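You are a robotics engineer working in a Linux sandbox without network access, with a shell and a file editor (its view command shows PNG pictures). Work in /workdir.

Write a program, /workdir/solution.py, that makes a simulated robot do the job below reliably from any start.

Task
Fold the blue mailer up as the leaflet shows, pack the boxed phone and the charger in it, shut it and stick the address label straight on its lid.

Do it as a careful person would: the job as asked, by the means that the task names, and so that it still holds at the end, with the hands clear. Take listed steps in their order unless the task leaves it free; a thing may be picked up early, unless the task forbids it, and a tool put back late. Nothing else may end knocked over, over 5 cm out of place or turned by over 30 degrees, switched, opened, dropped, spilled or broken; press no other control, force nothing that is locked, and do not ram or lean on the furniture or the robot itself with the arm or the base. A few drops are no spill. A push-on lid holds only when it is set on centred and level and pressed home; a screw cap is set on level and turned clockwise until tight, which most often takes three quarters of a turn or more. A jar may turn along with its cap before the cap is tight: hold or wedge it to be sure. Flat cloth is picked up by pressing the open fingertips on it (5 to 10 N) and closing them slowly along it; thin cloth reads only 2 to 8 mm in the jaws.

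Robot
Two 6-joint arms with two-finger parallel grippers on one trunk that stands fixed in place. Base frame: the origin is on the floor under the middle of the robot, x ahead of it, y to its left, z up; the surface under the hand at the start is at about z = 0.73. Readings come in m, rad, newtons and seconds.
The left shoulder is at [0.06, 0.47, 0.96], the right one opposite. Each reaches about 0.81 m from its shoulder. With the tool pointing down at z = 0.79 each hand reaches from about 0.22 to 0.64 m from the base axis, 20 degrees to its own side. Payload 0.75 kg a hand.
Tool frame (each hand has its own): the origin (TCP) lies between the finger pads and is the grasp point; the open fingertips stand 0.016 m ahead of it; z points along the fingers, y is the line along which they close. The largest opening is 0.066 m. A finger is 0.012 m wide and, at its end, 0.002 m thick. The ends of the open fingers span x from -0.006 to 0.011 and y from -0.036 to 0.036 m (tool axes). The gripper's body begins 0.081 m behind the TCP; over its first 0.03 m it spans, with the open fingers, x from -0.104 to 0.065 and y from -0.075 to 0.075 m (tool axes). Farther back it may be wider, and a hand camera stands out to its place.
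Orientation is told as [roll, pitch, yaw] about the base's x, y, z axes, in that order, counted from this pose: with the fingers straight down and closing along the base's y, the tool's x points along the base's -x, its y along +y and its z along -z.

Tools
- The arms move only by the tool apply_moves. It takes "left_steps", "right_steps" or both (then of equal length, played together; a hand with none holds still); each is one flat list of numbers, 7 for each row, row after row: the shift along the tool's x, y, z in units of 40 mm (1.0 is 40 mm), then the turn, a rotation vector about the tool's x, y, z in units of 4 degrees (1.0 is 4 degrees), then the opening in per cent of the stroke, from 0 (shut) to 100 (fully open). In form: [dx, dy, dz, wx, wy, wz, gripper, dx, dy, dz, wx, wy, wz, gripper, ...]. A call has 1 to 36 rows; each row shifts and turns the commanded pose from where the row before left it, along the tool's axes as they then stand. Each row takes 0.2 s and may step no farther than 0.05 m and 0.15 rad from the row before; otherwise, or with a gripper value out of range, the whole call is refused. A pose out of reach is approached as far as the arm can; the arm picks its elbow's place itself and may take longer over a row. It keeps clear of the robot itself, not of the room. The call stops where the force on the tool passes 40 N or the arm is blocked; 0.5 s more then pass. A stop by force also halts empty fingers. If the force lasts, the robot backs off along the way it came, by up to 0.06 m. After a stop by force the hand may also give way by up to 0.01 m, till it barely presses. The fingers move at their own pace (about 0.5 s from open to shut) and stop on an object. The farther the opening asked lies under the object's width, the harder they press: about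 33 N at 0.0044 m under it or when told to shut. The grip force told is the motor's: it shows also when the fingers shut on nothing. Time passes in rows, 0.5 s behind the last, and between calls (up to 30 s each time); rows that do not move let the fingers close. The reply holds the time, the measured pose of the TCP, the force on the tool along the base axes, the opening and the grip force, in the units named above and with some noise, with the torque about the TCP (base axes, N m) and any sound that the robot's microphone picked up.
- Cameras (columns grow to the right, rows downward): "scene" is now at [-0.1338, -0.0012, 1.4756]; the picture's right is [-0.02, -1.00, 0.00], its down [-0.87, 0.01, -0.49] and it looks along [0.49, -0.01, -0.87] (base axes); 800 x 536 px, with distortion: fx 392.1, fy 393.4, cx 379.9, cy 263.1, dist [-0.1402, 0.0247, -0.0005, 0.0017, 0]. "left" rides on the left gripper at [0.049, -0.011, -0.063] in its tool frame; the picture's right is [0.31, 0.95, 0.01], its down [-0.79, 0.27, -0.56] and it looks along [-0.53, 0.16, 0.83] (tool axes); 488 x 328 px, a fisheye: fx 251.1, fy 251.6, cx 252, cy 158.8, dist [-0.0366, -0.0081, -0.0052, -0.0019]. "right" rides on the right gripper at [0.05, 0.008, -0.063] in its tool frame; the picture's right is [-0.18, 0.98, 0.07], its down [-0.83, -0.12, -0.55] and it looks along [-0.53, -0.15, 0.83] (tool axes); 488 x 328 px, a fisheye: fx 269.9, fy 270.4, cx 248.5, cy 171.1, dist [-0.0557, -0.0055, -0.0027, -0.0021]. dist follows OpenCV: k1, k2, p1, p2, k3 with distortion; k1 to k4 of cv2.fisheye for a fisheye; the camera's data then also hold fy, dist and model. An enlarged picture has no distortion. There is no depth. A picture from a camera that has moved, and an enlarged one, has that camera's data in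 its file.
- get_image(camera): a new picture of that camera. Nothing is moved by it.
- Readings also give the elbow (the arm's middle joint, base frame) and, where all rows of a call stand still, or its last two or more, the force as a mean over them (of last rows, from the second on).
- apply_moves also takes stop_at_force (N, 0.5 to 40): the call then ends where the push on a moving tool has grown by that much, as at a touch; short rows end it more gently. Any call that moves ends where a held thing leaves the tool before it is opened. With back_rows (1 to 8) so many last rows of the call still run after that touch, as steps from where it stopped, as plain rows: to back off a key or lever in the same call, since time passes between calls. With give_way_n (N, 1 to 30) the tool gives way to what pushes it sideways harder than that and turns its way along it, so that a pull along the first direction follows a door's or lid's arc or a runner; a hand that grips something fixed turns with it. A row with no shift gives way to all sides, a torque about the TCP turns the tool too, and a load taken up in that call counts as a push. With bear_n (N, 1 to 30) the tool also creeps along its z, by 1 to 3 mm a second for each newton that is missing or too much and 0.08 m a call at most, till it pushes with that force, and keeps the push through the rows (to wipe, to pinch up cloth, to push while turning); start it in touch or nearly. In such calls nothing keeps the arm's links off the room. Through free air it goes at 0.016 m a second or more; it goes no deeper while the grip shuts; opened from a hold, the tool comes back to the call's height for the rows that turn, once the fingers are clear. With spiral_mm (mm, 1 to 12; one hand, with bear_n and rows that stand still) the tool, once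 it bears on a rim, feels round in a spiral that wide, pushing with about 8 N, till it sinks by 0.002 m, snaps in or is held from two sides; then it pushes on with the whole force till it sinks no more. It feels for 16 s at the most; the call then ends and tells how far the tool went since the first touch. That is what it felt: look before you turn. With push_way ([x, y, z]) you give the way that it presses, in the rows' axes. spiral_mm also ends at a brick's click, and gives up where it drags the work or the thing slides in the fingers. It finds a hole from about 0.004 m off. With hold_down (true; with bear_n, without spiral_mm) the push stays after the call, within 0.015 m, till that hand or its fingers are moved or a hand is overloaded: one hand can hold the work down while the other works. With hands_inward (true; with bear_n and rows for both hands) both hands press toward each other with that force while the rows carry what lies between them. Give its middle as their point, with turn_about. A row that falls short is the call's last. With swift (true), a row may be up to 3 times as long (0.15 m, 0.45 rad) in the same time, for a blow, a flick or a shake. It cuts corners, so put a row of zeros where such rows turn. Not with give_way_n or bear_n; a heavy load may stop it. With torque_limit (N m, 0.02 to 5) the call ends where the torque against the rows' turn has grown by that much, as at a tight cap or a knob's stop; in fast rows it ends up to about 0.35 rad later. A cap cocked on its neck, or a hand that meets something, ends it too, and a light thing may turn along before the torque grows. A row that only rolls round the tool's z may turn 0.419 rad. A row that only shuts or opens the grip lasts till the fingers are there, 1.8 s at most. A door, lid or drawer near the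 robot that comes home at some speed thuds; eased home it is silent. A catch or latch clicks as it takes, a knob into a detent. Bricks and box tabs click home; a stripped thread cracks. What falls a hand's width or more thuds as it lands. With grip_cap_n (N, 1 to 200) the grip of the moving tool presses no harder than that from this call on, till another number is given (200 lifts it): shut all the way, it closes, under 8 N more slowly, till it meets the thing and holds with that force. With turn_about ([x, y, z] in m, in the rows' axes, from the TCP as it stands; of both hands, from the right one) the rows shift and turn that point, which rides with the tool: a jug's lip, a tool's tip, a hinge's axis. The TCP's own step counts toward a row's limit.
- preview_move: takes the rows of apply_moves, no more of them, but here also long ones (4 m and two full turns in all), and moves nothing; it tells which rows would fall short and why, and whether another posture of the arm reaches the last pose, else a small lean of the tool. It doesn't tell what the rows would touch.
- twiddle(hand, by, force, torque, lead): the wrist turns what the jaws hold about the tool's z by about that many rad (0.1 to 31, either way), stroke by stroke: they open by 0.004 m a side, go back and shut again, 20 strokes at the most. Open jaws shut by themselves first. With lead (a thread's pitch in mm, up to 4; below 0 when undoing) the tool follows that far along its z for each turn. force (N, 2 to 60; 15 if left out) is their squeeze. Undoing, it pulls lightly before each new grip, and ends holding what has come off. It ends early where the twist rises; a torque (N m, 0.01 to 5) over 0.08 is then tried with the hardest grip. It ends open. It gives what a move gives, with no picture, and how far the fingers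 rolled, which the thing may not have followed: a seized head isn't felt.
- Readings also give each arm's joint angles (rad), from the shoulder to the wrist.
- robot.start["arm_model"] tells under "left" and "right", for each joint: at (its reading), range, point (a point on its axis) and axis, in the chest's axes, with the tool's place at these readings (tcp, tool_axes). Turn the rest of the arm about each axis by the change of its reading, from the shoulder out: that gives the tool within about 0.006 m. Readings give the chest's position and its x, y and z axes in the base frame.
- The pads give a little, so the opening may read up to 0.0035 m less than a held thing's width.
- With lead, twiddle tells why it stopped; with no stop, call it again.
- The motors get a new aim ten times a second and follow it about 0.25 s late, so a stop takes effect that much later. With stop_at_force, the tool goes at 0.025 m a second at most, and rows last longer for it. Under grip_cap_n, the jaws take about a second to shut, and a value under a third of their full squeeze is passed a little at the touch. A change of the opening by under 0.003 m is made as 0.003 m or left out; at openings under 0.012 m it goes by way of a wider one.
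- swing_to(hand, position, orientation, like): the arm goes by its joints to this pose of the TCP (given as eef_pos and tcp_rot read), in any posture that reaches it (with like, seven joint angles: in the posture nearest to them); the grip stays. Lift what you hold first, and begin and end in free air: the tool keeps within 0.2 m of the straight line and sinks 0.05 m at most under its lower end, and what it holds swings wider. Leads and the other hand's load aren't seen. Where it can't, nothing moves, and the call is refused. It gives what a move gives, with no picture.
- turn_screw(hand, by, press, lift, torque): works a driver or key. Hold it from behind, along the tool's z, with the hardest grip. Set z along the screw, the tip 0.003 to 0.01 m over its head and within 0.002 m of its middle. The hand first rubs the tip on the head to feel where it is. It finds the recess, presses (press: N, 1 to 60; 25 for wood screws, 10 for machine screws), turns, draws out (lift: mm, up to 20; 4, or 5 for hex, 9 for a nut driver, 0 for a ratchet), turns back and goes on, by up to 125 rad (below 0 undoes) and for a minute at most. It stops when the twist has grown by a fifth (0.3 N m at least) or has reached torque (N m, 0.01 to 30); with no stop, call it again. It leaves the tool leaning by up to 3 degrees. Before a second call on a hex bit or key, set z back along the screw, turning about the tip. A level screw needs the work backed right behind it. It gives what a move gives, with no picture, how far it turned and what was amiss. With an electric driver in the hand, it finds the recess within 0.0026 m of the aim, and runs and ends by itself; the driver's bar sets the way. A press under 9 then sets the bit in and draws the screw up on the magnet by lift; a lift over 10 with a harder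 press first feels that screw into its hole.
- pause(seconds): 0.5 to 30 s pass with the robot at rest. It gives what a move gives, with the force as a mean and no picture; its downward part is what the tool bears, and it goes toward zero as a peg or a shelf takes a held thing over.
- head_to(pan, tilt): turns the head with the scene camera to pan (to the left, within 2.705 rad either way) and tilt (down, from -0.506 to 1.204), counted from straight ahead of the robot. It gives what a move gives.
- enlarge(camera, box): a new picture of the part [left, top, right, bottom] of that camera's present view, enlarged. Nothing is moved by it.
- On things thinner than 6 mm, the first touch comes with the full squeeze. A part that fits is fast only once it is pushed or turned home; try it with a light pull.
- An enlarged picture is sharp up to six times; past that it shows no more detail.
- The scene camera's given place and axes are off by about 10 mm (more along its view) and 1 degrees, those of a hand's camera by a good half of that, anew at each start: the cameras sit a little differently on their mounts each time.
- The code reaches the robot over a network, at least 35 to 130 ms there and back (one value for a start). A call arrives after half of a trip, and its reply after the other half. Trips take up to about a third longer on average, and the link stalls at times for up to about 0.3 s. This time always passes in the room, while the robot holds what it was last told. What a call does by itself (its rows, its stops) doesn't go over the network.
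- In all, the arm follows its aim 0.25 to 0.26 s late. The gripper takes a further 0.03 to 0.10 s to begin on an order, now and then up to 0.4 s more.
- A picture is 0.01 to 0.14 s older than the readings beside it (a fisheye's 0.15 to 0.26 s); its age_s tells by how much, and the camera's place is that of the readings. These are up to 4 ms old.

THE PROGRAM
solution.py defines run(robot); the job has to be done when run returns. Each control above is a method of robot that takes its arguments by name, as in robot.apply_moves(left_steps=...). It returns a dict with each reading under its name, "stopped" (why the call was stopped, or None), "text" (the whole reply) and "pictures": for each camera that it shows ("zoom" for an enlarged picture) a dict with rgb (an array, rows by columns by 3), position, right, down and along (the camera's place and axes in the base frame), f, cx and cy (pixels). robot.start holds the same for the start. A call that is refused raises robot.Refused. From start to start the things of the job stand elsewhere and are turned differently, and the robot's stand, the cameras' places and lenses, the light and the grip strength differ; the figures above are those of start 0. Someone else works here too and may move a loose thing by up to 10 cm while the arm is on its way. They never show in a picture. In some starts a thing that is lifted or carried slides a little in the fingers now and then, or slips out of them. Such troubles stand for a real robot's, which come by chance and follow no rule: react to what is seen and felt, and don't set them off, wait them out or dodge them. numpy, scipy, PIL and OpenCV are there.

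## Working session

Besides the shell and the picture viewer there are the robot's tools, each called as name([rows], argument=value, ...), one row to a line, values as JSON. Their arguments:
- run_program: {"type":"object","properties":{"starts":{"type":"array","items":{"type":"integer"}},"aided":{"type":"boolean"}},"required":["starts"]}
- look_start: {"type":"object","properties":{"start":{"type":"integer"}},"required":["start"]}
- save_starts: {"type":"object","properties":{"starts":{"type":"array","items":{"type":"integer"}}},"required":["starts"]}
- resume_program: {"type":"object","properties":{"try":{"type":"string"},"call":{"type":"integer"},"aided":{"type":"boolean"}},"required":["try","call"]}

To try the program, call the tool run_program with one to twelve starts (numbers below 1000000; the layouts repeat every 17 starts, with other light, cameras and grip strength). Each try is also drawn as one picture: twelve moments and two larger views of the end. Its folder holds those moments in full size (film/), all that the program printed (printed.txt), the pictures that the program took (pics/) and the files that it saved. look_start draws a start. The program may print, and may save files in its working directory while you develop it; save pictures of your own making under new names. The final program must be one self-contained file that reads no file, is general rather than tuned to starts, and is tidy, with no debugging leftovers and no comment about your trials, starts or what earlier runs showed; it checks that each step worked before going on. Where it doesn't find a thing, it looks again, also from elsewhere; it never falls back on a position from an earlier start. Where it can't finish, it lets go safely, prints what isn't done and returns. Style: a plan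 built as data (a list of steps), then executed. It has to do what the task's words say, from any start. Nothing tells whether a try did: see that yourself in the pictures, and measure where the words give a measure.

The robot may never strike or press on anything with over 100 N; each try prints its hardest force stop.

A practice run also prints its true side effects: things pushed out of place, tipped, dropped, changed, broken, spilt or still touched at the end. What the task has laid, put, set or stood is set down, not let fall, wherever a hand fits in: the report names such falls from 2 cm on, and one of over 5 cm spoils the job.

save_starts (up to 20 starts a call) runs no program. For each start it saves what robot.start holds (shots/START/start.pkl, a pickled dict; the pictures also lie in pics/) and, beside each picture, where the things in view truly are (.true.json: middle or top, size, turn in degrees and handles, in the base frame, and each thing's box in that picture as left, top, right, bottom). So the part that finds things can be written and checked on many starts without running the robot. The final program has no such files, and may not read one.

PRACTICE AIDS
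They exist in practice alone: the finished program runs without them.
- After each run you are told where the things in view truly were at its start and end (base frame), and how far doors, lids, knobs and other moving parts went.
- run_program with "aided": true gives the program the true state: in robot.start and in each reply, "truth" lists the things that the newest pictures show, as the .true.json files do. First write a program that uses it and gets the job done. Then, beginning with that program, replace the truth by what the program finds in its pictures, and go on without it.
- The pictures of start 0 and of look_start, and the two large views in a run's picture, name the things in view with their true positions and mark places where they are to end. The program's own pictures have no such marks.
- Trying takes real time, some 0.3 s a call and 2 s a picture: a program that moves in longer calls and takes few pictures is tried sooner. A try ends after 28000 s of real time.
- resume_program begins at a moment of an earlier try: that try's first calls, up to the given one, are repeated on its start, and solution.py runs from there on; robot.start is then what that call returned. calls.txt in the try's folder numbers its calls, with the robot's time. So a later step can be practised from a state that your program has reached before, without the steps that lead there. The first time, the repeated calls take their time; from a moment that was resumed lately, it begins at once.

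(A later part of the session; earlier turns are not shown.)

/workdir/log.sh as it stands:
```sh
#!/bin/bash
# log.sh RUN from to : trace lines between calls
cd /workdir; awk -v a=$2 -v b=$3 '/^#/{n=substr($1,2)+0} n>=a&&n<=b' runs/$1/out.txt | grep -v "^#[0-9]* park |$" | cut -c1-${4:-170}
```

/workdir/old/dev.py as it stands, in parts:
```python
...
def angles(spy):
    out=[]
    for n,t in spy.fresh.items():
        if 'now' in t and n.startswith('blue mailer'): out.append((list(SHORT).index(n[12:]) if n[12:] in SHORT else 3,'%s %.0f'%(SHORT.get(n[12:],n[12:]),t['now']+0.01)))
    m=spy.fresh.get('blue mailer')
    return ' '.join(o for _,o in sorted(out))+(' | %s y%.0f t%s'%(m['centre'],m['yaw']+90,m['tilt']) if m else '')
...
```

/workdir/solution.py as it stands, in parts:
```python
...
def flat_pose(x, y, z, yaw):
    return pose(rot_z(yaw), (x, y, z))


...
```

```bash
cd /workdir && for d in runs/0[7-9]* runs/1*; do [ -f $d/out.txt ] && awk -v d=$d '/^STEP/{s=$3" "$4" "$5" "$6} s=="fold the tuck flap"&&/ bend /{n++; if(n==2) print d, $0}' $d/out.txt | cut -c1-150; done
```

```text
runs/070_start0 #344 bend L[45 65 164] e[16 8 29] F[0 -1 3] g16.1 | B85 L-22 T101 lw-19 rt92 ri89 box(342 46 734 y4 t2) ph(342 45 744 y-85 t2) ch(343 
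runs/070_start10 #396 bend L[45 65 162] e[16 8 27] F[1 -2 0] g19.5 | B85 L-22 T101 lw-22 rt87 ri94 box(336 110 733 y7 t1) ph(336 110 743 y97 t1) ch(33
runs/070_start13 #369 bend L[28 57 137] e[-1 0 3] F[-3 2 11] g2.0 | L1 T136 lw-17
runs/070_start15 #343 bend L[43 65 163] e[14 8 28] F[0 1 2] g13.0 | B84 L-25 T105 lw-17 rt92 ri88 box(344 21 733 y6 t3) ph(343 21 743 y-85 t3) ch(341 
runs/070_start5 #407 bend L[44 57 164] e[15 0 29] F[0 -2 1] g17.3 | B83 T100 lw-30 rt90 ri91 box(332 113 733 y6 t2) ph(333 114 744 y-84 t2) ch(335 112
runs/071_start11 #369 bend L[29 55 134] e[0 -2 -1] F[-4 2 10] g2.0 | L-3 T140 lw-18
runs/071_start12 #363 bend L[26 57 136] e[-4 0 1] F[-4 2 13] g2.0 | B89 L9 T130 lw-15 box(364 96 736 y-1 t0) ph(363 93 746 y89 t0) ch(362 96 763 y89 t
runs/071_start14 #354 bend L[29 56 134] e[-1 -1 -1] F[-4 3 12] g1.6 | L-1 T138 lw-17
runs/071_start3 #359 bend L[28 55 135] e[-1 -2 0] F[-4 1 10] g1.9 | L-0 T138 lw-16 box(354 45 737 y0 t0) ph(354 45 747 y90 t0)
runs/071_start4 #364 bend L[26 56 134] e[-3 -1 -1] F[-4 1 11] g2.0 | L-2 T139 lw-16 box(345 64 727 y-2 t0) ph(345 64 737 y-92 t0) ch(346 69 754 y-91 t
runs/071_start7 #369 bend L[29 58 131] e[-1 1 -4] F[-3 1 6] g1.9 | L-3 T139 lw-10 box(360 62 729 y-2 t0) ph(360 62 739 y88 t0) ch(360 63 756 y87 t0)
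runs/071_start8 #353 bend L[28 57 134] e[-1 0 -1] F[-4 1 10] g1.8 | L-1 T139 lw-16
runs/074_start0 #352 bend L[25 57 137] e[0 0 -3] F[-3 0 6] g2.0 | F89 L-20 T144 lw-24 box(322 48 732 y-2 t0) ph(322 46 742 y-93 t0) ch(321 44 758 y88 
runs/074_start1 #352 bend L[25 58 139] e[0 1 -1] F[-3 2 10] g1.9 | T129 lw-8
runs/074_start10 #388 bend L[23 57 140] e[-2 0 0] F[-3 2 11] g2.1 | L-3 T128 lw-9
runs/074_start11 #353 bend L[22 56 140] e[-3 -1 0] F[-4 -1 8] g2.0 | L1 T125 lw-6
runs/074_start15 #356 bend L[23 57 141] e[-1 0 0] F[-3 2 9] g1.8 | L1 T125 lw-7
runs/074_start16 #370 bend L[25 58 140] e[0 1 0] F[-2 1 11] g1.8 | L-3 T128 lw-9 box(358 63 733 y0 t0) ph(359 62 743 y-90 t0)
runs/074_start2 #359 bend L[24 58 136] e[-1 1 -4] F[-2 0 7] g2.0 | L-19 T143 lw-18 box(325 34 733 y-2 t0) ph(324 35 743 y-92 t0)
runs/074_start5 #383 bend L[24 57 140] e[-1 0 0] F[-4 2 8] g1.8 | L-1 T126 lw-6
runs/074_start6 #347 bend L[24 58 139] e[-1 1 -1] F[-3 1 11] g1.9 | T128 lw-7
runs/074_start8 #357 bend L[22 58 135] e[-3 1 -5] F[-4 3 4] g1.8 | L-17 T140 lw-13 box(327 78 728 y-1 t0) ph(327 78 738 y-91 t0) ch(326 76 756 y-91 t0
runs/074_start9 #360 bend L[26 58 139] e[1 1 -1] F[-2 1 8] g2.0 | L-4 T129 lw-8
runs/076_start0 #358 bend L[26 56 137] e[1 -1 -3] F[-3 1 7] g1.8 | T131 lw-7
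runs/076_start10 #376 bend L[25 57 140] e[0 0 0] F[-4 1 11] g2.1 | L-1 T128 lw-10
runs/076_start13 #360 bend L[23 57 142] e[-1 0 2] F[-4 2 13] g2.0 | L1 T125 lw-10
runs/076_start2 #367 bend L[25 57 139] e[1 0 -1] F[-2 0 12] g1.8 | L-4 T130 lw-10 ph(355 49 743 y-89 t0) ch(357 42 761 y90 t0)
runs/076_start20 #359 bend L[25 57 140] e[0 0 -1] F[-3 2 11] g1.8 | L-4 T130 lw-10
runs/076_start21 #351 bend L[20 54 139] e[-5 -3 -1] F[-4 0 8] g2.0 | L4 T121 lw-4 box(351 63 727 y-2 t0) ph(350 63 737 y-93 t0) ch(344 51 754 y-92 t0)
runs/076_start26 #374 bend L[24 59 139] e[0 2 -1] F[-2 4 11] g1.8 | L-4 T130 lw-9
runs/076_start29 #363 bend L[24 57 140] e[-1 0 0] F[-3 1 13] g1.8 | L-0 T127 lw-9
runs/076_start31 #347 bend L[21 57 139] e[-4 0 -1] F[-3 0 10] g2.0 | L-0 T126 lw-9
runs/076_start7 #363 bend L[23 56 138] e[-2 -1 -2] F[-4 1 9] g1.8 | L-2 T129 lw-8
runs/076_start8 #354 bend L[24 59 138] e[-1 2 -2] F[-4 -1 7] g1.8 | L-4 T128 lw-7 box(353 61 728 y0 t0) ch(355 60 756 y-91 t0)
runs/081_start0 #364 bend L[25 57 139] e[0 0 -1] F[-2 -1 10] g1.8 | T130 lw-10
runs/081_start18 #395 bend L[22 58 139] e[-3 1 -2] F[-4 0 12] g2.0 | L3 T124 lw-6
runs/081_start19 #340 bend L[25 57 136] e[0 0 -4] F[-2 1 7] g1.8 | T134 lw-9
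runs/081_start21 #351 bend L[23 57 137] e[-2 0 -3] F[-4 0 8] g2.0 | T130 lw-8 box(333 60 727 y0 t0) ph(334 59 737 y-90 t0) ch(332 54 754 y-91 t0)
runs/081_start22 #385 bend L[24 55 140] e[-1 -2 0] F[-3 -1 10] g1.9 | L0 T126 lw-10 box(318 139 732 y6 t0) ph(320 137 742 y-85 t0)
runs/081_start23 #359 bend L[25 56 138] e[0 -1 -2] F[-3 2 9] g2.0 | L-4 T129 lw-10
runs/081_start25 #367 bend L[24 58 140] e[-1 1 0] F[-3 2 10] g1.9 | L-1 T127 lw-8
runs/081_start28 #357 bend L[24 58 139] e[-1 1 -1] F[-4 2 9] g1.8 | L-1 T127 lw-8
runs/081_start30 #392 bend L[25 58 141] e[0 1 1] F[-3 3 11] g1.8 | L-1 T127 lw-9 ch(358 4 749 y-90 t0)
runs/081_start32 #361 bend L[24 57 138] e[-1 0 -2] F[-2 2 9] g1.7 | T130 lw-8
runs/085_start24 #365 bend L[22 56 139] e[-2 -1 -1] F[-2 -2 9] g1.9 | L-2 T128 lw-9
runs/085_start27 #387 bend L[22 58 137] e[-2 1 -3] F[-2 0 4] g1.9 | T131 lw-6 box(327 135 732 y3 t0) ph(327 135 742 y93 t0) ch(328 135 759 y93 t0)
runs/085_start35 #374 bend L[23 58 139] e[-2 1 -1] F[-2 2 10] g1.9 | L-2 T128 lw-8
runs/085_start38 #362 bend L[22 55 139] e[-3 -2 -1] F[-3 1 11] g1.8 | L1 T125 lw-6
runs/085_start39 #385 bend L[25 57 139] e[0 0 -1] F[-3 -1 9] g1.8 | L-3 T129 lw-8
runs/085_start44 #372 bend L[25 57 138] e[0 0 -2] F[-3 2 9] g1.9 | L-3 T129 lw-9
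runs/085_start64 #361 bend L[24 58 140] e[-1 1 0] F[-4 2 11] g1.7 | L-3 T129 lw-7
runs/085_start81 #358 bend L[23 58 138] e[-2 1 -2] F[-4 3 8] g1.8 | L-2 T128 lw-6
runs/085_start83 #387 bend L[24 56 138] e[-1 -1 -2] F[-2 0 7] g1.8 | L-6 T131 lw-8 box(348 29 730 y1 t0) ph(349 28 740 y-90 t0)
runs/085_start91 #378 bend L[25 57 141] e[0 0 1] F[-3 2 10] g2.1 | L-1 T127 lw-11
runs/090_start105 #354 bend L[25 58 139] e[0 1 -1] F[-2 -2 11] g1.8 | T132 lw-11
runs/090_start107 #391 bend L[25 58 139] e[1 1 -1] F[-3 -2 11] g2.0 | L-3 T129 lw-11
runs/090_start109 #361 bend L[22 58 139] e[-3 1 -1] F[-2 -1 6] g1.9 | L-1 T126 lw-5
runs/090_start114 #357 bend L[22 58 141] e[-3 1 1] F[-4 -1 10] g1.8 | L1 T125 lw-9 box(334 85 736 y5 t0) ph(335 81 746 y94 t0) ch(338 74 763 y93 t0)
runs/090_start115 #363 bend L[25 59 139] e[0 2 -1] F[-3 2 10] g1.8 | L-5 T130 lw-7 box(345 7 721 y3 t0) ch(346 10 749 y-88 t0)
runs/090_start116 #355 bend L[22 58 138] e[-3 1 -2] F[-3 0 8] g1.9 | L-3 T128 lw-6
runs/090_start117 #408 bend L[21 58 136] e[-4 1 -4] F[-3 1 8] g1.9 | L-2 T128 lw-5 box(353 24 730 y-1 t0) ch(355 22 758 y-94 t0)
runs/090_start118 #412 bend L[25 58 140] e[0 1 -1] F[-2 1 10] g1.9 | L-2 T128 lw-9 box(341 62 733 y2 t0) ph(342 62 743 y-88 t0) ch(344 59 760 y-89 t0)
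runs/090_start119 #364 bend L[26 56 140] e[1 -1 0] F[-3 1 11] g1.9 | L-3 T130 lw-11
runs/090_start120 #410 bend L[24 57 138] e[0 0 -2] F[-3 4 10] g1.9 | L-2 T128 lw-9
runs/090_start121 #357 bend L[26 55 139] e[1 -2 -1] F[-3 1 7] g2.0 | L-5 T129 lw-8
runs/090_start122 #354 bend L[25 56 140] e[0 -1 0] F[-2 0 12] g1.9 | L-1 T127 lw-10
runs/096_start123 #366 bend L[24 56 138] e[-1 -1 -3] F[-3 -1 11] g1.9 | L-5 T130 lw-10
runs/108_start123 #482 bend L[22 56 139] e[-3 -1 -1] F[-4 1 12] g1.9 | L-0 T126 lw-9
runs/112_start139 #354 bend L[23 56 140] e[-2 -1 0] F[-2 -2 8] g1.7 | L-3 T127 lw-8
runs/112_start141 #379 bend L[22 56 139] e[-3 -1 -1] F[-3 0 8] g1.9 | L-2 T127 lw-8
runs/121_start105 #358 bend L[26 58 139] e[1 1 -2] F[-2 0 9] g1.8 | L-7 T131 lw-8
runs/121_start107 #393 bend L[23 58 138] e[-2 1 -2] F[-3 0 9] g2.0 | L-2 T128 lw-6 box(320 141 732 y4 t0) ph(320 142 742 y-86 t0) ch(320 143 759 y94 t
runs/121_start141 #400 bend L[22 58 138] e[-3 1 -2] F[-3 1 11] g1.9 | L-3 T129 lw-8 box(325 142 732 y4 t0) ph(326 143 742 y94 t0) ch(325 145 759 y94 t
runs/121_start19 #377 bend L[24 56 140] e[-1 -1 0] F[-4 1 12] g1.8 | L-1 T127 lw-8 ph(339 43 743 y-88 t0)
runs/121_start21 #364 bend L[20 59 130] e[-5 2 -10] F[-3 1 4] g2.0 | L32 T81 rw4 box(406 58 735 y-1 t8) ph(404 58 745 y-91 t8) ch(401 49 762 y-93 t8)
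runs/121_start27 #385 bend L[22 57 139] e[-3 0 -1] F[-2 -1 7] g1.9 | L-3 T128 lw-8 ch(334 128 759 y93 t0)
```

```bash
cd /workdir && ./log.sh 121_start21 255 320 200 | grep -v "bear\|release" | head -70
```

```text
#255 raise_side R[-23 -227 12] e[-3 -4 -2] F[-3 -3 2] g63.8 |
#256 raise_side R[-22 -205 7] e[-2 -2 -1] F[-2 -3 2] g63.8 |
#257 raise_side R[-21 -101 105] e[-1 -3 -2] F[-3 -6 0] g64.0 | rfe88 rt7 ri6
#258 raise_side R[-20 -210 117] e[0 -1 0] F[-1 0 -3] g63.8 | rt1 ri1
#260 SEE t750 m0.001 box(369 39 y-9.8) err(6 3 0.0) lbe97/90 ro41 | 
STEP 12 roll and lock the right side wall call 260 t 750
#261 roll_side R[-22 -185 34] e[-2 -3 0] F[-2 -3 3] g0.0 | ro40
#263 roll_side R[-13 -78 26] e[-4 4 5] F[-2 8 2] g17.5 | rfe89 rbe89 ro89 rt85 ri81
#264 roll_side R[-9 -86 17] e[-3 4 6] F[-1 3 8] g25.3 |
#265 roll_side R[-8 -89 17] e[-2 1 5] F[-3 -1 -1] g8.3 | lfe91 rt70 ri111
   TEXT 266 heard: click
#266 roll_side R[-8 -90 15] e[-1 0 -1] F[4 11 13] g8.3 | F87 rt81 ri100
#267 roll_side R[-8 -90 14] e[-1 0 -2] F[4 11 13] g8.3 | rt83 ri97
#270 roll_side R[-11 -91 65] e[-1 -3 -2] F[0 0 3] g2.7 |
#273 roll_side R[-9 -90 82] e[1 -1 2] F[-1 -1 -2] g2.7 |
#275 SEE t786 m0.000 box(372 38 y-9.2) err(8 2 -0.1) L-42/-38 lbe97/90 ro88 ri180 rw1/7 | 
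STEP 13 crease the left side wall call 275 t 787
crease the left side wall: the back wall leans into the side wall's way
#281 SEE t796 m0.001 box(370 38 y-9.6) err(6 2 0.1) L-39/-38 lbe92/90 lo1/1 rfe90/90 rw1/7 | 
#282 hold_side R[-8 -90 20] e[0 0 0] F[-3 -5 2] g25.7 |
#283 hold_side R[-8 -89 21] e[1 1 1] F[4 7 14] g8.5 |
#284 carry R[13 -145 20] e[-4 2 0] F[1 8 5] g8.5 | box(361 -21 727 y0 t0)
#286 SEE t808 m0.001 box(367 -19 y-0.4) err(5 2 -0.3) rw1/7 | 
#288 hold_down L[-22 144 9] e[-2 -1 0] F[-1 0 1] g0.0 |
#290 crease_side R[-4 90 -6] e[-4 -3 -6] F[-6 -12 2] g8.5 | lo33 ro90 box(363 -7 778 y0 t33)
#291 crease_side R[-2 95 1] e[-2 1 1] F[4 7 -3] g8.5 | lo6 rt81 ri99 box(363 -22 737 y0 t6)
#292 let_go L[-18 167 76] e[0 2 0] F[3 -4 -2] g0.0 | lo11
#293 crease_side R[-5 -92 20] e[-2 -1 0] F[-2 -3 18] g8.3 | box(363 -25 727 y0 t0)
#295 SEE t835 m0.001 box(368 -22 y-0.1) err(6 3 -0.2) lo12 rw1/7 | 
STEP 14 raise the left side wall call 295 t 836
#296 raise_side L[-20 223 13] e[0 0 -1] F[-1 1 2] g64.3 |
#297 raise_side L[-20 204 6] e[0 1 -1] F[-3 3 2] g64.3 |
#298 raise_side L[-21 100 108] e[-1 1 1] F[-3 4 0] g64.5 | lo82 lt7 li6
#299 raise_side L[-19 212 115] e[1 3 -2] F[-1 0 -4] g64.3 | lt1 li1
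#301 SEE t855 m0.001 box(369 -22 y-0.2) err(6 2 -0.1) lo43 rw1/7 | 
STEP 15 roll and lock the left side wall call 301 t 856
#302 roll_side L[-21 181 37] e[-1 1 -1] F[-4 2 2] g0.0 | lo41
#304 roll_side L[-11 77 25] e[-3 -4 5] F[-2 -3 6] g19.2 | lbe89 lo89 lt90 li73
#305 roll_side L[-8 84 16] e[-1 -6 5] F[-1 -3 6] g24.3 |
#306 roll_side L[-5 89 17] e[1 -1 5] F[0 1 2] g8.3 | lt69 li111 rt83 box(365 -26 727 y-1 t0)
   TEXT 307 heard: click
#307 roll_side L[-6 89 15] e[1 -1 -1] F[4 -7 14] g8.5 | lt81 li100 ri97
#308 roll_side L[-7 89 13] e[1 -1 -3] F[7 -10 12] g8.5 | lt83 li98
#311 roll_side L[-9 89 67] e[1 0 0] F[1 -2 2] g3.0 |
#313 roll_side L[-9 90 80] e[1 2 0] F[0 1 -3] g3.0 | lt91 li88
#315 SEE t890 m0.001 box(370 -24 y-0.4) err(6 2 -0.3) lo89 li180 rw1/7 | 
STEP 16 pack the boxed phone call 315 t 890
#319 close_in L[163 425 56] e[-1 2 1] F[1 -1 2] g65.5 |
#320 REC boxed left yes s0.50 sh0.77 538 399 y55.6 err(6 1 -0.4) | 
```

```bash
cd /workdir && cat ed | head -20 && ./ed <<'EOF'
sub('j','''        self.box, self.angles = flat_pose(0.34, 0, job.box[2, 3], 0), dict(job.angles)
''','''        self.box, self.angles = flat_pose(0.34, 0, job.box[2, 3], 0), dict(job.angles, back=min(job.angles["back"], 90))
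''')
EOF
cat src/*.py > solution.py && python3 -m py_compile solution.py && awk 'length>120' solution.py | head; grep -n "open(\|pickle\|truth\|import " solution.py; python3 -m pyflakes solution.py 2>/dev/null | head; mkdir -p old/src_122 && cp src/*.py old/src_122/ && grep -n "min(job.angles" solution.py; grep -n "#" solution.py
```

```text
#!/bin/bash
cd /workdir; (echo "from sub import sub"; cat) | python3 -
6:import copy
7:import re
8:from collections import namedtuple
9:from contextlib import suppress
10:from itertools import product
12:import cv2
13:import numpy as np
14:from scipy import ndimage
15:from scipy.optimize import least_squares
16:from scipy.spatial.transform import Rotation
1933:        self.box, self.angles = flat_pose(0.34, 0, job.box[2, 3], 0), dict(job.angles, back=min(job.angles["back"], 90))
31:# Geometry
124:# The arms
411:# The cameras
493:# The flat blank, which also serves to calibrate the arms and cameras
649:# The mailer as panels on creases
729:# Following the mailer in the scene camera's pictures
909:# The phone, the charger and the label's feeder
934:# A thing's usual size, the height of the outline that it shows and that outline's size, and its least contrast.
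1005:# The job
1255:    # For each angle of an ear: the hand's lean backward and outward, its spin and its opening.
1261:    # Astride the ridge of a half rolled wall: the hand's lean outward, its height, its opening and its push.
1280:        self.go("left", jaws(7, 3, 6, width, 0), step=5)  # A leaning fingertip would jam in the crease.
1470:        else:  # A wall that has come undone stays half rolled; a finger on its ridge bends the top crease farther.
1477:        if z > 13:  # The fingers need room to creep down as they press.
1479:        for roll in (0, 6, 9):  # Where the tab drags on the floor, leaning outward lifts the inner wall.
1607:    DEEPEST = 18  # Any lower, the fingers would wedge between the walls as they let go of the phone.
2140:# The steps of one stage are done with the mailer in one place.
```

run_program(starts=[147,148,149,150,151,152,153,154,155,156,157,158])

```text
start 147: the program ran to its end; ended at 1266 s after 452 calls; force stops 0; side effects: none; picture: runs/122_start147/film.png
truly, at the start (base frame, m): blue mailer middle [0.313, 0.065, 0.732], turned -102.0 degrees; boxed phone middle [0.544, 0.259, 0.739], turned 43.0 degrees; blue mailer inside top [0.317, 0.064, 0.734], turned -102.0 degrees; charger middle [0.281, 0.327, 0.739], turned 111.0 degrees; address label middle [0.354, -0.286, 0.806], turned -66.0 degrees; blue mailer right back ear middle [0.367, -0.062, 0.732], turned to 0.0 degrees (shut 90.0, open 0.0); blue mailer right wall top middle [0.28, -0.087, 0.732], turned to -0.0 degrees (shut 90.0, open 0.0); blue mailer right outer wall middle [0.287, -0.055, 0.732], turned to -0.0 degrees (shut 90.0, open 0.0); blue mailer right inner wall middle [0.273, -0.118, 0.732], turned to -0.0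 degrees (shut 90.0, open 0.0); blue mailer right lid wing middle [0.448, -0.07, 0.732], turned to 0.0 degrees (shut 90.0, open 0.0); label feeder middle [0.395, -0.267, 0.768], turned -66.0 degrees; blue mailer right front ear middle [0.211, -0.027, 0.732], turned to -0.0 degrees (shut 90.0, open 0.0); blue mailer back wall middle [0.392, 0.048, 0.732], turned to -0.0 degrees (shut 90.0, open 0.0); blue mailer left wall top middle [0.347, 0.217, 0.732], turned to -0.0 degrees (shut 90.0, open 0.0); blue mailer left inner wall middle [0.354, 0.249, 0.732], turned to -0.0 degrees (shut 90.0, open 0.0); blue mailer left outer wall middle [0.34, 0.185, 0.732], turned to -0.0 degrees (shut 90.0, open 0.0)
truly, at the end (base frame, m): blue mailer middle [0.373, 0.058, 0.732], turned -88.0 degrees; blue mailer inside top [0.377, 0.059, 0.734], turned -88.0 degrees; charger middle [0.38, 0.052, 0.759], turned 92.0 degrees; address label middle [0.372, 0.037, 0.791], turned -88.0 degrees; label feeder middle [0.395, -0.267, 0.768], turned -66.0 degrees; blue mailer left wall top middle [0.37, 0.149, 0.791], turned to 94.2 degrees (shut 90.0, open 0.0); blue mailer right wall top middle [0.377, -0.032, 0.791], turned to 93.0 degrees (shut 90.0, open 0.0); blue mailer left outer wall middle [0.37, 0.152, 0.762], turned to 89.6 degrees (shut 90.0, open 0.0); blue mailer right outer wall middle [0.377, -0.035, 0.762], turned to 89.5 degrees (shut 90.0, open 0.0); blue mailer left front ear middle [0.341, 0.147, 0.761], turned to 89.4 degrees (shut 90.0, open 0.0); blue mailer left inner wall middle [0.37, 0.145, 0.762], turned to 85.1 degrees (shut 90.0, open 0.0); blue mailer right front ear middle [0.347, -0.033, 0.761], turned to 89.4 degrees (shut 90.0, open 0.0); blue mailer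 left lid wing middle [0.372, 0.139, 0.768], turned to 94.1 degrees (shut 90.0, open 0.0); blue mailer right inner wall middle [0.376, -0.028, 0.762], turned to 86.3 degrees (shut 90.0, open 0.0); blue mailer right lid wing middle [0.377, -0.023, 0.767], turned to 91.4 degrees (shut 90.0, open 0.0); blue mailer lid middle [0.374, 0.058, 0.789], turned to 91.4 degrees (shut 90.0, open 0.0)
truly, parts that move: blue mailer right back ear turns from 90 (shut) to 0 (open) degrees: 0 at the start, -1.3 to 166 on the way, 89.5 at the end; blue mailer right wall top turns from 90 (shut) to 0 (open) degrees: -0 at the start, -0 to 94.6 on the way, 93 at the end; blue mailer right outer wall turns from 90 (shut) to 0 (open) degrees: -0 at the start, -0 to 90.5 on the way, 89.5 at the end; blue mailer right inner wall turns from 90 (shut) to 0 (open) degrees: -0 at the start, -0 to 110.4 on the way, 86.3 at the end; blue mailer right lid wing turns from 90 (shut) to 0 (open) degrees: 0 at the start, 0 to 157.9 on the way, 91.4 at the end; blue mailer right front ear turns from 90 (shut) to 0 (open) degrees: -0 at the start, -12.7 to 169 on the way, 89.4 at the end; blue mailer back wall turns from 90 (shut) to 0 (open) degrees: -0 at the start, -0 to 110.7 on the way, 91.2 at the end; blue mailer left wall top turns from 90 (shut) to 0 (open) degrees: -0 at the start, -0 to 99.5 on the way, 94.2 at the end
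The mailer is packed, shut and labelled.

start 148: the program ran to its end; ended at 1236 s after 454 calls; force stops 0; side effects: none; picture: runs/122_start148/film.png
truly, at the start (base frame, m): blue mailer middle [0.347, -0.018, 0.736], turned -93.0 degrees; boxed phone middle [0.42, 0.395, 0.743], turned 99.0 degrees; blue mailer inside top [0.351, -0.018, 0.738], turned -93.0 degrees; charger middle [0.282, 0.345, 0.743], turned -142.0 degrees; address label middle [0.474, -0.288, 0.81], turned -95.0 degrees; blue mailer left inner wall middle [0.356, 0.17, 0.736], turned to -0.0 degrees (shut 90.0, open 0.0); blue mailer left wall top middle [0.354, 0.138, 0.736], turned to -0.0 degrees (shut 90.0, open 0.0); blue mailer left outer wall middle [0.353, 0.105, 0.736], turned to -0.0 degrees (shut 90.0, open 0.0); blue mailer left back ear middle [0.432, 0.091, 0.736], turned to 0.0 degrees (shut 90.0, open 0.0); blue mailer left front ear middle [0.273, 0.098, 0.736], turned to -0.0 degrees (shut 90.0, open 0.0); blue mailer front wall middle [0.267, -0.014, 0.736], turned to 0.0 degrees (shut 90.0, open 0.0); blue mailer right front ear middle [0.263, -0.127, 0.736], turned to -0.0 degrees (shut 90.0, open 0.0); blue mailer left lid wing middle [0.512, 0.078, 0.736], turned to 0.0 degrees (shut 90.0, open 0.0); blue mailer right outer wall middle [0.342, -0.141, 0.736], turned to -0.0 degrees (shut 90.0, open 0.0); blue mailer back wall middle [0.428, -0.022, 0.736], turned to -0.0 degrees (shut 90.0, open 0.0); blue mailer right wall top middle [0.34, -0.174, 0.736], turned to -0.0 degrees (shut 90.0, open 0.0)
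truly, at the end (base frame, m): blue mailer middle [0.337, 0.096, 0.736], turned -85.0 degrees; charger middle [0.34, 0.086, 0.763], turned 94.0 degrees; address label middle [0.336, 0.076, 0.794], turned -86.0 degrees; blue mailer left wall top middle [0.329, 0.186, 0.795], turned to 88.5 degrees (shut 90.0, open 0.0); blue mailer right wall top middle [0.345, 0.006, 0.795], turned to 91.9 degrees (shut 90.0, open 0.0); blue mailer left outer wall middle [0.329, 0.189, 0.766], turned to 89.5 degrees (shut 90.0, open 0.0); blue mailer right outer wall middle [0.345, 0.003, 0.766], turned to 89.5 degrees (shut 90.0, open 0.0); blue mailer left front ear middle [0.3, 0.183, 0.764], turned to 89.4 degrees (shut 90.0, open 0.0); blue mailer right front ear middle [0.316, 0.004, 0.764], turned to 89.4 degrees (shut 90.0, open 0.0); blue mailer left inner wall middle [0.33, 0.182, 0.767], turned to 90.8 degrees (shut 90.0, open 0.0); blue mailer left lid wing middle [0.331, 0.178, 0.771], turned to 89.2 degrees (shut 90.0, open 0.0); blue mailer right inner wall middle [0.344, 0.01, 0.766], turned to 87.4 degrees (shut 90.0, open 0.0); blue mailer right lid wing middle [0.345, 0.015, 0.771], turned to 91.9 degrees (shut 90.0, open 0.0); blue mailer lid middle [0.337, 0.096, 0.793], turned to 91.5 degrees (shut 90.0, open 0.0); blue mailer front wall middle [0.285, 0.092, 0.765], turned to 89.3 degrees (shut 90.0, open 0.0); blue mailer tuck flap middle [0.288, 0.092, 0.764], turned to 88.1 degrees (shut 90.0, open 0.0)
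truly, parts that move: blue mailer left inner wall turns from 90 (shut) to 0 (open) degrees: -0 at the start, -0 to 110.6 on the way, 90.8 at the end; blue mailer left wall top turns from 90 (shut) to 0 (open) degrees: -0 at the start, -0 to 99.3 on the way, 88.5 at the end; blue mailer left outer wall turns from 90 (shut) to 0 (open) degrees: -0 at the start, -0 to 90.5 on the way, 89.5 at the end; blue mailer left back ear turns from 90 (shut) to 0 (open) degrees: 0 at the start, -6.7 to 167.3 on the way, 89.5 at the end; blue mailer left front ear turns from 90 (shut) to 0 (open) degrees: -0 at the start, -21.4 to 171.6 on the way, 89.4 at the end; blue mailer front wall turns from 90 (shut) to 0 (open) degrees: 0 at the start, 0 to 144 on the way, 89.3 at the end; blue mailer right front ear turns from 90 (shut) to 0 (open) degrees: -0 at the start, -21.4 to 166.7 on the way, 89.4 at the end; blue mailer left lid wing turns from 90 (shut) to 0 (open) degrees: 0 at the start, -16.8 to 154.4 on the way, 89.2 at the end
The mailer is packed, shut and labelled.

start 149: the program ran to its end; ended at 1277 s after 467 calls; force stops 0; side effects: none; picture: runs/122_start149/film.png
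truly, at the start (base frame, m): blue mailer middle [0.332, -0.087, 0.721], turned -96.0 degrees; boxed phone middle [0.537, 0.073, 0.728], turned 178.0 degrees; blue mailer inside top [0.336, -0.087, 0.723], turned -96.0 degrees; charger middle [0.268, 0.262, 0.729], turned -77.0 degrees; address label middle [0.458, -0.444, 0.795], turned -106.0 degrees; blue mailer right lid wing middle [0.481, -0.206, 0.721], turned to 0.0 degrees (shut 90.0, open 0.0); blue mailer right back ear middle [0.4, -0.207, 0.721], turned to 0.0 degrees (shut 90.0, open 0.0); blue mailer right wall top middle [0.316, -0.242, 0.721], turned to -0.0 degrees (shut 90.0, open 0.0); blue mailer right inner wall middle [0.313, -0.274, 0.721], turned to -0.0 degrees (shut 90.0, open 0.0); blue mailer right outer wall middle [0.32, -0.209, 0.721], turned to -0.0 degrees (shut 90.0, open 0.0); blue mailer lid middle [0.492, -0.103, 0.721], turned to -0.0 degrees (shut 90.0, open 0.0); blue mailer back wall middle [0.413, -0.095, 0.721], turned to -0.0 degrees (shut 90.0, open 0.0); label feeder middle [0.502, -0.456, 0.757], turned -106.0 degrees; blue mailer tuck flap middle [0.567, -0.111, 0.721], turned to -0.0 degrees (shut 90.0, open 0.0); blue mailer left inner wall middle [0.352, 0.1, 0.721], turned to -0.0 degrees (shut 90.0, open 0.0); blue mailer left wall top middle [0.348, 0.068, 0.721], turned to -0.0 degrees (shut 90.0, open 0.0)
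truly, at the end (base frame, m): blue mailer middle [0.353, -0.024, 0.721], turned -89.0 degrees; charger middle [0.351, -0.018, 0.749], turned -89.0 degrees; address label middle [0.351, -0.042, 0.78], turned -89.0 degrees; blue mailer right wall top middle [0.354, -0.114, 0.78], turned to 94.1 degrees (shut 90.0, open 0.0); blue mailer left wall top middle [0.351, 0.066, 0.78], turned to 92.6 degrees (shut 90.0, open 0.0); blue mailer right outer wall middle [0.354, -0.117, 0.751], turned to 89.6 degrees (shut 90.0, open 0.0); blue mailer right front ear middle [0.325, -0.114, 0.75], turned to 89.4 degrees (shut 90.0, open 0.0); blue mailer left outer wall middle [0.351, 0.07, 0.751], turned to 89.5 degrees (shut 90.0, open 0.0); blue mailer right lid wing middle [0.355, -0.106, 0.757], turned to 89.0 degrees (shut 90.0, open 0.0); blue mailer right inner wall middle [0.354, -0.11, 0.751], turned to 85.2 degrees (shut 90.0, open 0.0); blue mailer left front ear middle [0.322, 0.066, 0.75], turned to 89.4 degrees (shut 90.0, open 0.0); blue mailer left inner wall middle [0.351, 0.063, 0.752], turned to 86.7 degrees (shut 90.0, open 0.0); blue mailer left lid wing middle [0.352, 0.058, 0.757], turned to 90.7 degrees (shut 90.0, open 0.0); blue mailer right back ear middle [0.383, -0.113, 0.749], turned to 89.5 degrees (shut 90.0, open 0.0); blue mailer lid middle [0.353, -0.024, 0.778], turned to 91.5 degrees (shut 90.0, open 0.0); blue mailer front wall middle [0.301, -0.025, 0.751], turned to 89.3 degrees (shut 90.0, open 0.0)
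truly, parts that move: blue mailer right lid wing turns from 90 (shut) to 0 (open) degrees: 0 at the start, 0 to 152.1 on the way, 89 at the end; blue mailer right back ear turns from 90 (shut) to 0 (open) degrees: 0 at the start, -1.3 to 167.6 on the way, 89.5 at the end; blue mailer right wall top turns from 90 (shut) to 0 (open) degrees: -0 at the start, -0 to 97.7 on the way, 94.1 at the end; blue mailer right inner wall turns from 90 (shut) to 0 (open) degrees: -0 at the start, -0 to 110.9 on the way, 85.2 at the end; blue mailer right outer wall turns from 90 (shut) to 0 (open) degrees: -0 at the start, -0 to 90.5 on the way, 89.6 at the end; blue mailer lid turns from 90 (shut) to 0 (open) degrees: -0 at the start, -71.7 to 91.5 on the way, 91.5 at the end; blue mailer back wall turns from 90 (shut) to 0 (open) degrees: -0 at the start, -0 to 108.9 on the way, 91.2 at the end; blue mailer tuck flap turns from 90 (shut) to 0 (open) degrees: -0 at the start, -0 to 130.8 on the way, 88.1 at the end
The mailer is packed, shut and labelled.

start 150: the program ran to its end; ended at 1307 s after 476 calls; force stops 0; side effects: none; picture: runs/122_start150/film.png
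truly, at the start (base frame, m): blue mailer middle [0.358, 0.063, 0.735], turned -126.0 degrees; boxed phone middle [0.635, 0.186, 0.742], turned -1.0 degrees; blue mailer inside top [0.361, 0.06, 0.737], turned -126.0 degrees; charger middle [0.524, 0.381, 0.742], turned 104.0 degrees; address label middle [0.478, -0.389, 0.809], turned -79.0 degrees; blue mailer left front ear middle [0.36, 0.201, 0.735], turned to -0.0 degrees (shut 90.0, open 0.0); blue mailer right back ear middle [0.356, -0.075, 0.735], turned to 0.0 degrees (shut 90.0, open 0.0); blue mailer left outer wall middle [0.43, 0.162, 0.735], turned to -0.0 degrees (shut 90.0, open 0.0); blue mailer left wall top middle [0.45, 0.189, 0.735], turned to -0.0 degrees (shut 90.0, open 0.0); blue mailer right outer wall middle [0.285, -0.037, 0.735], turned to -0.0 degrees (shut 90.0, open 0.0); blue mailer left inner wall middle [0.469, 0.215, 0.735], turned to -0.0 degrees (shut 90.0, open 0.0); blue mailer right wall top middle [0.266, -0.063, 0.735], turned to -0.0 degrees (shut 90.0, open 0.0); blue mailer right lid wing middle [0.427, -0.115, 0.735], turned to 0.0 degrees (shut 90.0, open 0.0); blue mailer front wall middle [0.293, 0.11, 0.735], turned to 0.0 degrees (shut 90.0, open 0.0); blue mailer right inner wall middle [0.247, -0.089, 0.735], turned to -0.0 degrees (shut 90.0, open 0.0); blue mailer back wall middle [0.423, 0.015, 0.735], turned to -0.0 degrees (shut 90.0, open 0.0)
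truly, at the end (base frame, m): blue mailer middle [0.342, 0.001, 0.735], turned -89.0 degrees; blue mailer inside top [0.346, 0.001, 0.737], turned -89.0 degrees; charger middle [0.345, 0.001, 0.762], turned 90.0 degrees; address label middle [0.345, -0.019, 0.794], turned -89.0 degrees; blue mailer left wall top middle [0.339, 0.091, 0.795], turned to 88.7 degrees (shut 90.0, open 0.0); blue mailer right wall top middle [0.344, -0.089, 0.794], turned to 91.5 degrees (shut 90.0, open 0.0); blue mailer left outer wall middle [0.339, 0.095, 0.765], turned to 89.5 degrees (shut 90.0, open 0.0); blue mailer left front ear middle [0.31, 0.09, 0.764], turned to 89.4 degrees (shut 90.0, open 0.0); blue mailer right outer wall middle [0.344, -0.092, 0.765], turned to 89.5 degrees (shut 90.0, open 0.0); blue mailer left inner wall middle [0.339, 0.087, 0.766], turned to 90.6 degrees (shut 90.0, open 0.0); blue mailer left lid wing middle [0.341, 0.082, 0.771], turned to 92.8 degrees (shut 90.0, open 0.0); blue mailer right front ear middle [0.315, -0.09, 0.764], turned to 89.4 degrees (shut 90.0, open 0.0); blue mailer right inner wall middle [0.344, -0.085, 0.766], turned to 87.8 degrees (shut 90.0, open 0.0); blue mailer right lid wing middle [0.345, -0.081, 0.771], turned to 91.0 degrees (shut 90.0, open 0.0); blue mailer lid middle [0.342, 0.001, 0.792], turned to 91.5 degrees (shut 90.0, open 0.0); blue mailer front wall middle [0.29, 0.0, 0.765], turned to 89.3 degrees (shut 90.0, open 0.0)
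truly, parts that move: blue mailer left front ear turns from 90 (shut) to 0 (open) degrees: -0 at the start, -13.6 to 162.5 on the way, 89.4 at the end; blue mailer right back ear turns from 90 (shut) to 0 (open) degrees: 0 at the start, -1.3 to 164.8 on the way, 89.5 at the end; blue mailer left outer wall turns from 90 (shut) to 0 (open) degrees: -0 at the start, -0 to 90.4 on the way, 89.5 at the end; blue mailer left wall top turns from 90 (shut) to 0 (open) degrees: -0 at the start, -0 to 99.6 on the way, 88.7 at the end; blue mailer right outer wall turns from 90 (shut) to 0 (open) degrees: -0 at the start, -0 to 90.5 on the way, 89.5 at the end; blue mailer left inner wall turns from 90 (shut) to 0 (open) degrees: -0 at the start, -0 to 110.4 on the way, 90.6 at the end; blue mailer right wall top turns from 90 (shut) to 0 (open) degrees: -0 at the start, -0 to 94.7 on the way, 91.5 at the end; blue mailer right lid wing turns from 90 (shut) to 0 (open) degrees: 0 at the start, -0.1 to 157.2 on the way, 91 at the end
pack the charger: stopped in row 4 (left hand): the held thing left the tool
The mailer is packed, shut and labelled.

start 151: the program ran to its end; ended at 1268 s after 461 calls; force stops 0; side effects: none; picture: runs/122_start151/film.png
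truly, at the start (base frame, m): blue mailer middle [0.374, -0.041, 0.73], turned -78.0 degrees; boxed phone middle [0.52, 0.188, 0.737], turned -27.0 degrees; blue mailer inside top [0.378, -0.041, 0.732], turned -78.0 degrees; charger middle [0.252, 0.354, 0.738], turned -23.0 degrees; address label middle [0.468, -0.375, 0.804], turned -114.0 degrees; blue mailer left inner wall middle [0.335, 0.142, 0.73], turned to -0.0 degrees (shut 90.0, open 0.0); blue mailer left wall top middle [0.342, 0.111, 0.73], turned to -0.0 degrees (shut 90.0, open 0.0); blue mailer left outer wall middle [0.349, 0.079, 0.73], turned to -0.0 degrees (shut 90.0, open 0.0); blue mailer left front ear middle [0.273, 0.052, 0.73], turned to -0.0 degrees (shut 90.0, open 0.0); blue mailer left back ear middle [0.429, 0.085, 0.73], turned to 0.0 degrees (shut 90.0, open 0.0); blue mailer right front ear middle [0.319, -0.168, 0.73], turned to -0.0 degrees (shut 90.0, open 0.0); blue mailer right outer wall middle [0.399, -0.162, 0.73], turned to -0.0 degrees (shut 90.0, open 0.0); blue mailer right wall top middle [0.406, -0.194, 0.73], turned to -0.0 degrees (shut 90.0, open 0.0); blue mailer front wall middle [0.295, -0.058, 0.73], turned to 0.0 degrees (shut 90.0, open 0.0); blue mailer right inner wall middle [0.413, -0.225, 0.73], turned to -0.0 degrees (shut 90.0, open 0.0); blue mailer left lid wing middle [0.51, 0.093, 0.73], turned to 0.0 degrees (shut 90.0, open 0.0)
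truly, at the end (base frame, m): blue mailer middle [0.349, 0.02, 0.73], turned -86.0 degrees; charger middle [0.351, 0.018, 0.758], turned -90.0 degrees; address label middle [0.347, 0.001, 0.789], turned -87.0 degrees; blue mailer left wall top middle [0.343, 0.11, 0.789], turned to 92.2 degrees (shut 90.0, open 0.0); blue mailer right wall top middle [0.355, -0.07, 0.789], turned to 91.7 degrees (shut 90.0, open 0.0); blue mailer right outer wall middle [0.355, -0.073, 0.76], turned to 89.5 degrees (shut 90.0, open 0.0); blue mailer left outer wall middle [0.343, 0.114, 0.76], turned to 89.5 degrees (shut 90.0, open 0.0); blue mailer right front ear middle [0.326, -0.071, 0.759], turned to 89.4 degrees (shut 90.0, open 0.0); blue mailer left front ear middle [0.314, 0.108, 0.759], turned to 89.4 degrees (shut 90.0, open 0.0); blue mailer right inner wall middle [0.355, -0.066, 0.76], turned to 87.6 degrees (shut 90.0, open 0.0); blue mailer left inner wall middle [0.343, 0.107, 0.76], turned to 87.1 degrees (shut 90.0, open 0.0); blue mailer right lid wing middle [0.356, -0.061, 0.766], turned to 90.9 degrees (shut 90.0, open 0.0); blue mailer left lid wing middle [0.345, 0.102, 0.766], turned to 91.7 degrees (shut 90.0, open 0.0); blue mailer right back ear middle [0.383, -0.068, 0.758], turned to 89.5 degrees (shut 90.0, open 0.0); grey lead middle [0.361, 0.418, 0.731]; blue mailer lid middle [0.349, 0.02, 0.787], turned to 91.5 degrees (shut 90.0, open 0.0)
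truly, parts that move: blue mailer left inner wall turns from 90 (shut) to 0 (open) degrees: -0 at the start, -0 to 110.7 on the way, 87.1 at the end; blue mailer left wall top turns from 90 (shut) to 0 (open) degrees: -0 at the start, -0 to 99.4 on the way, 92.2 at the end; blue mailer left outer wall turns from 90 (shut) to 0 (open) degrees: -0 at the start, -0.1 to 90.4 on the way, 89.5 at the end; blue mailer left front ear turns from 90 (shut) to 0 (open) degrees: -0 at the start, -14.8 to 168.1 on the way, 89.4 at the end; blue mailer left back ear turns from 90 (shut) to 0 (open) degrees: 0 at the start, -6.7 to 162.8 on the way, 89.5 at the end; blue mailer right front ear turns from 90 (shut) to 0 (open) degrees: -0 at the start, -14.8 to 165.1 on the way, 89.4 at the end; blue mailer right outer wall turns from 90 (shut) to 0 (open) degrees: -0 at the start, -0 to 90.4 on the way, 89.5 at the end; blue mailer right wall top turns from 90 (shut) to 0 (open) degrees: -0 at the start, -0 to 94.2 on the way, 91.7 at the end
The mailer is packed, shut and labelled.

start 152: the program ran to its end; ended at 1265 s after 456 calls; force stops 0; side effects: none; picture: runs/122_start152/film.png
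truly, at the start (base frame, m): blue mailer middle [0.358, -0.077, 0.733], turned -79.0 degrees; boxed phone middle [0.452, 0.228, 0.74], turned -19.0 degrees; blue mailer inside top [0.362, -0.077, 0.734], turned -79.0 degrees; charger middle [0.345, 0.27, 0.74], turned -2.0 degrees; address label middle [0.513, -0.297, 0.806], turned -102.0 degrees; blue mailer left inner wall middle [0.322, 0.107, 0.733], turned to -0.0 degrees (shut 90.0, open 0.0); blue mailer left wall top middle [0.328, 0.076, 0.733], turned to -0.0 degrees (shut 90.0, open 0.0); blue mailer right front ear middle [0.302, -0.203, 0.733], turned to -0.0 degrees (shut 90.0, open 0.0); blue mailer left back ear middle [0.415, 0.048, 0.733], turned to 0.0 degrees (shut 90.0, open 0.0); blue mailer front wall middle [0.279, -0.093, 0.733], turned to 0.0 degrees (shut 90.0, open 0.0); blue mailer right outer wall middle [0.382, -0.198, 0.733], turned to -0.0 degrees (shut 90.0, open 0.0); blue mailer left outer wall middle [0.335, 0.043, 0.733], turned to -0.0 degrees (shut 90.0, open 0.0); blue mailer right wall top middle [0.388, -0.23, 0.733], turned to -0.0 degrees (shut 90.0, open 0.0); blue mailer left lid wing middle [0.496, 0.055, 0.733], turned to 0.0 degrees (shut 90.0, open 0.0); blue mailer right inner wall middle [0.394, -0.262, 0.733], turned to -0.0 degrees (shut 90.0, open 0.0); blue mailer right back ear middle [0.458, -0.172, 0.733], turned to 0.0 degrees (shut 90.0, open 0.0)
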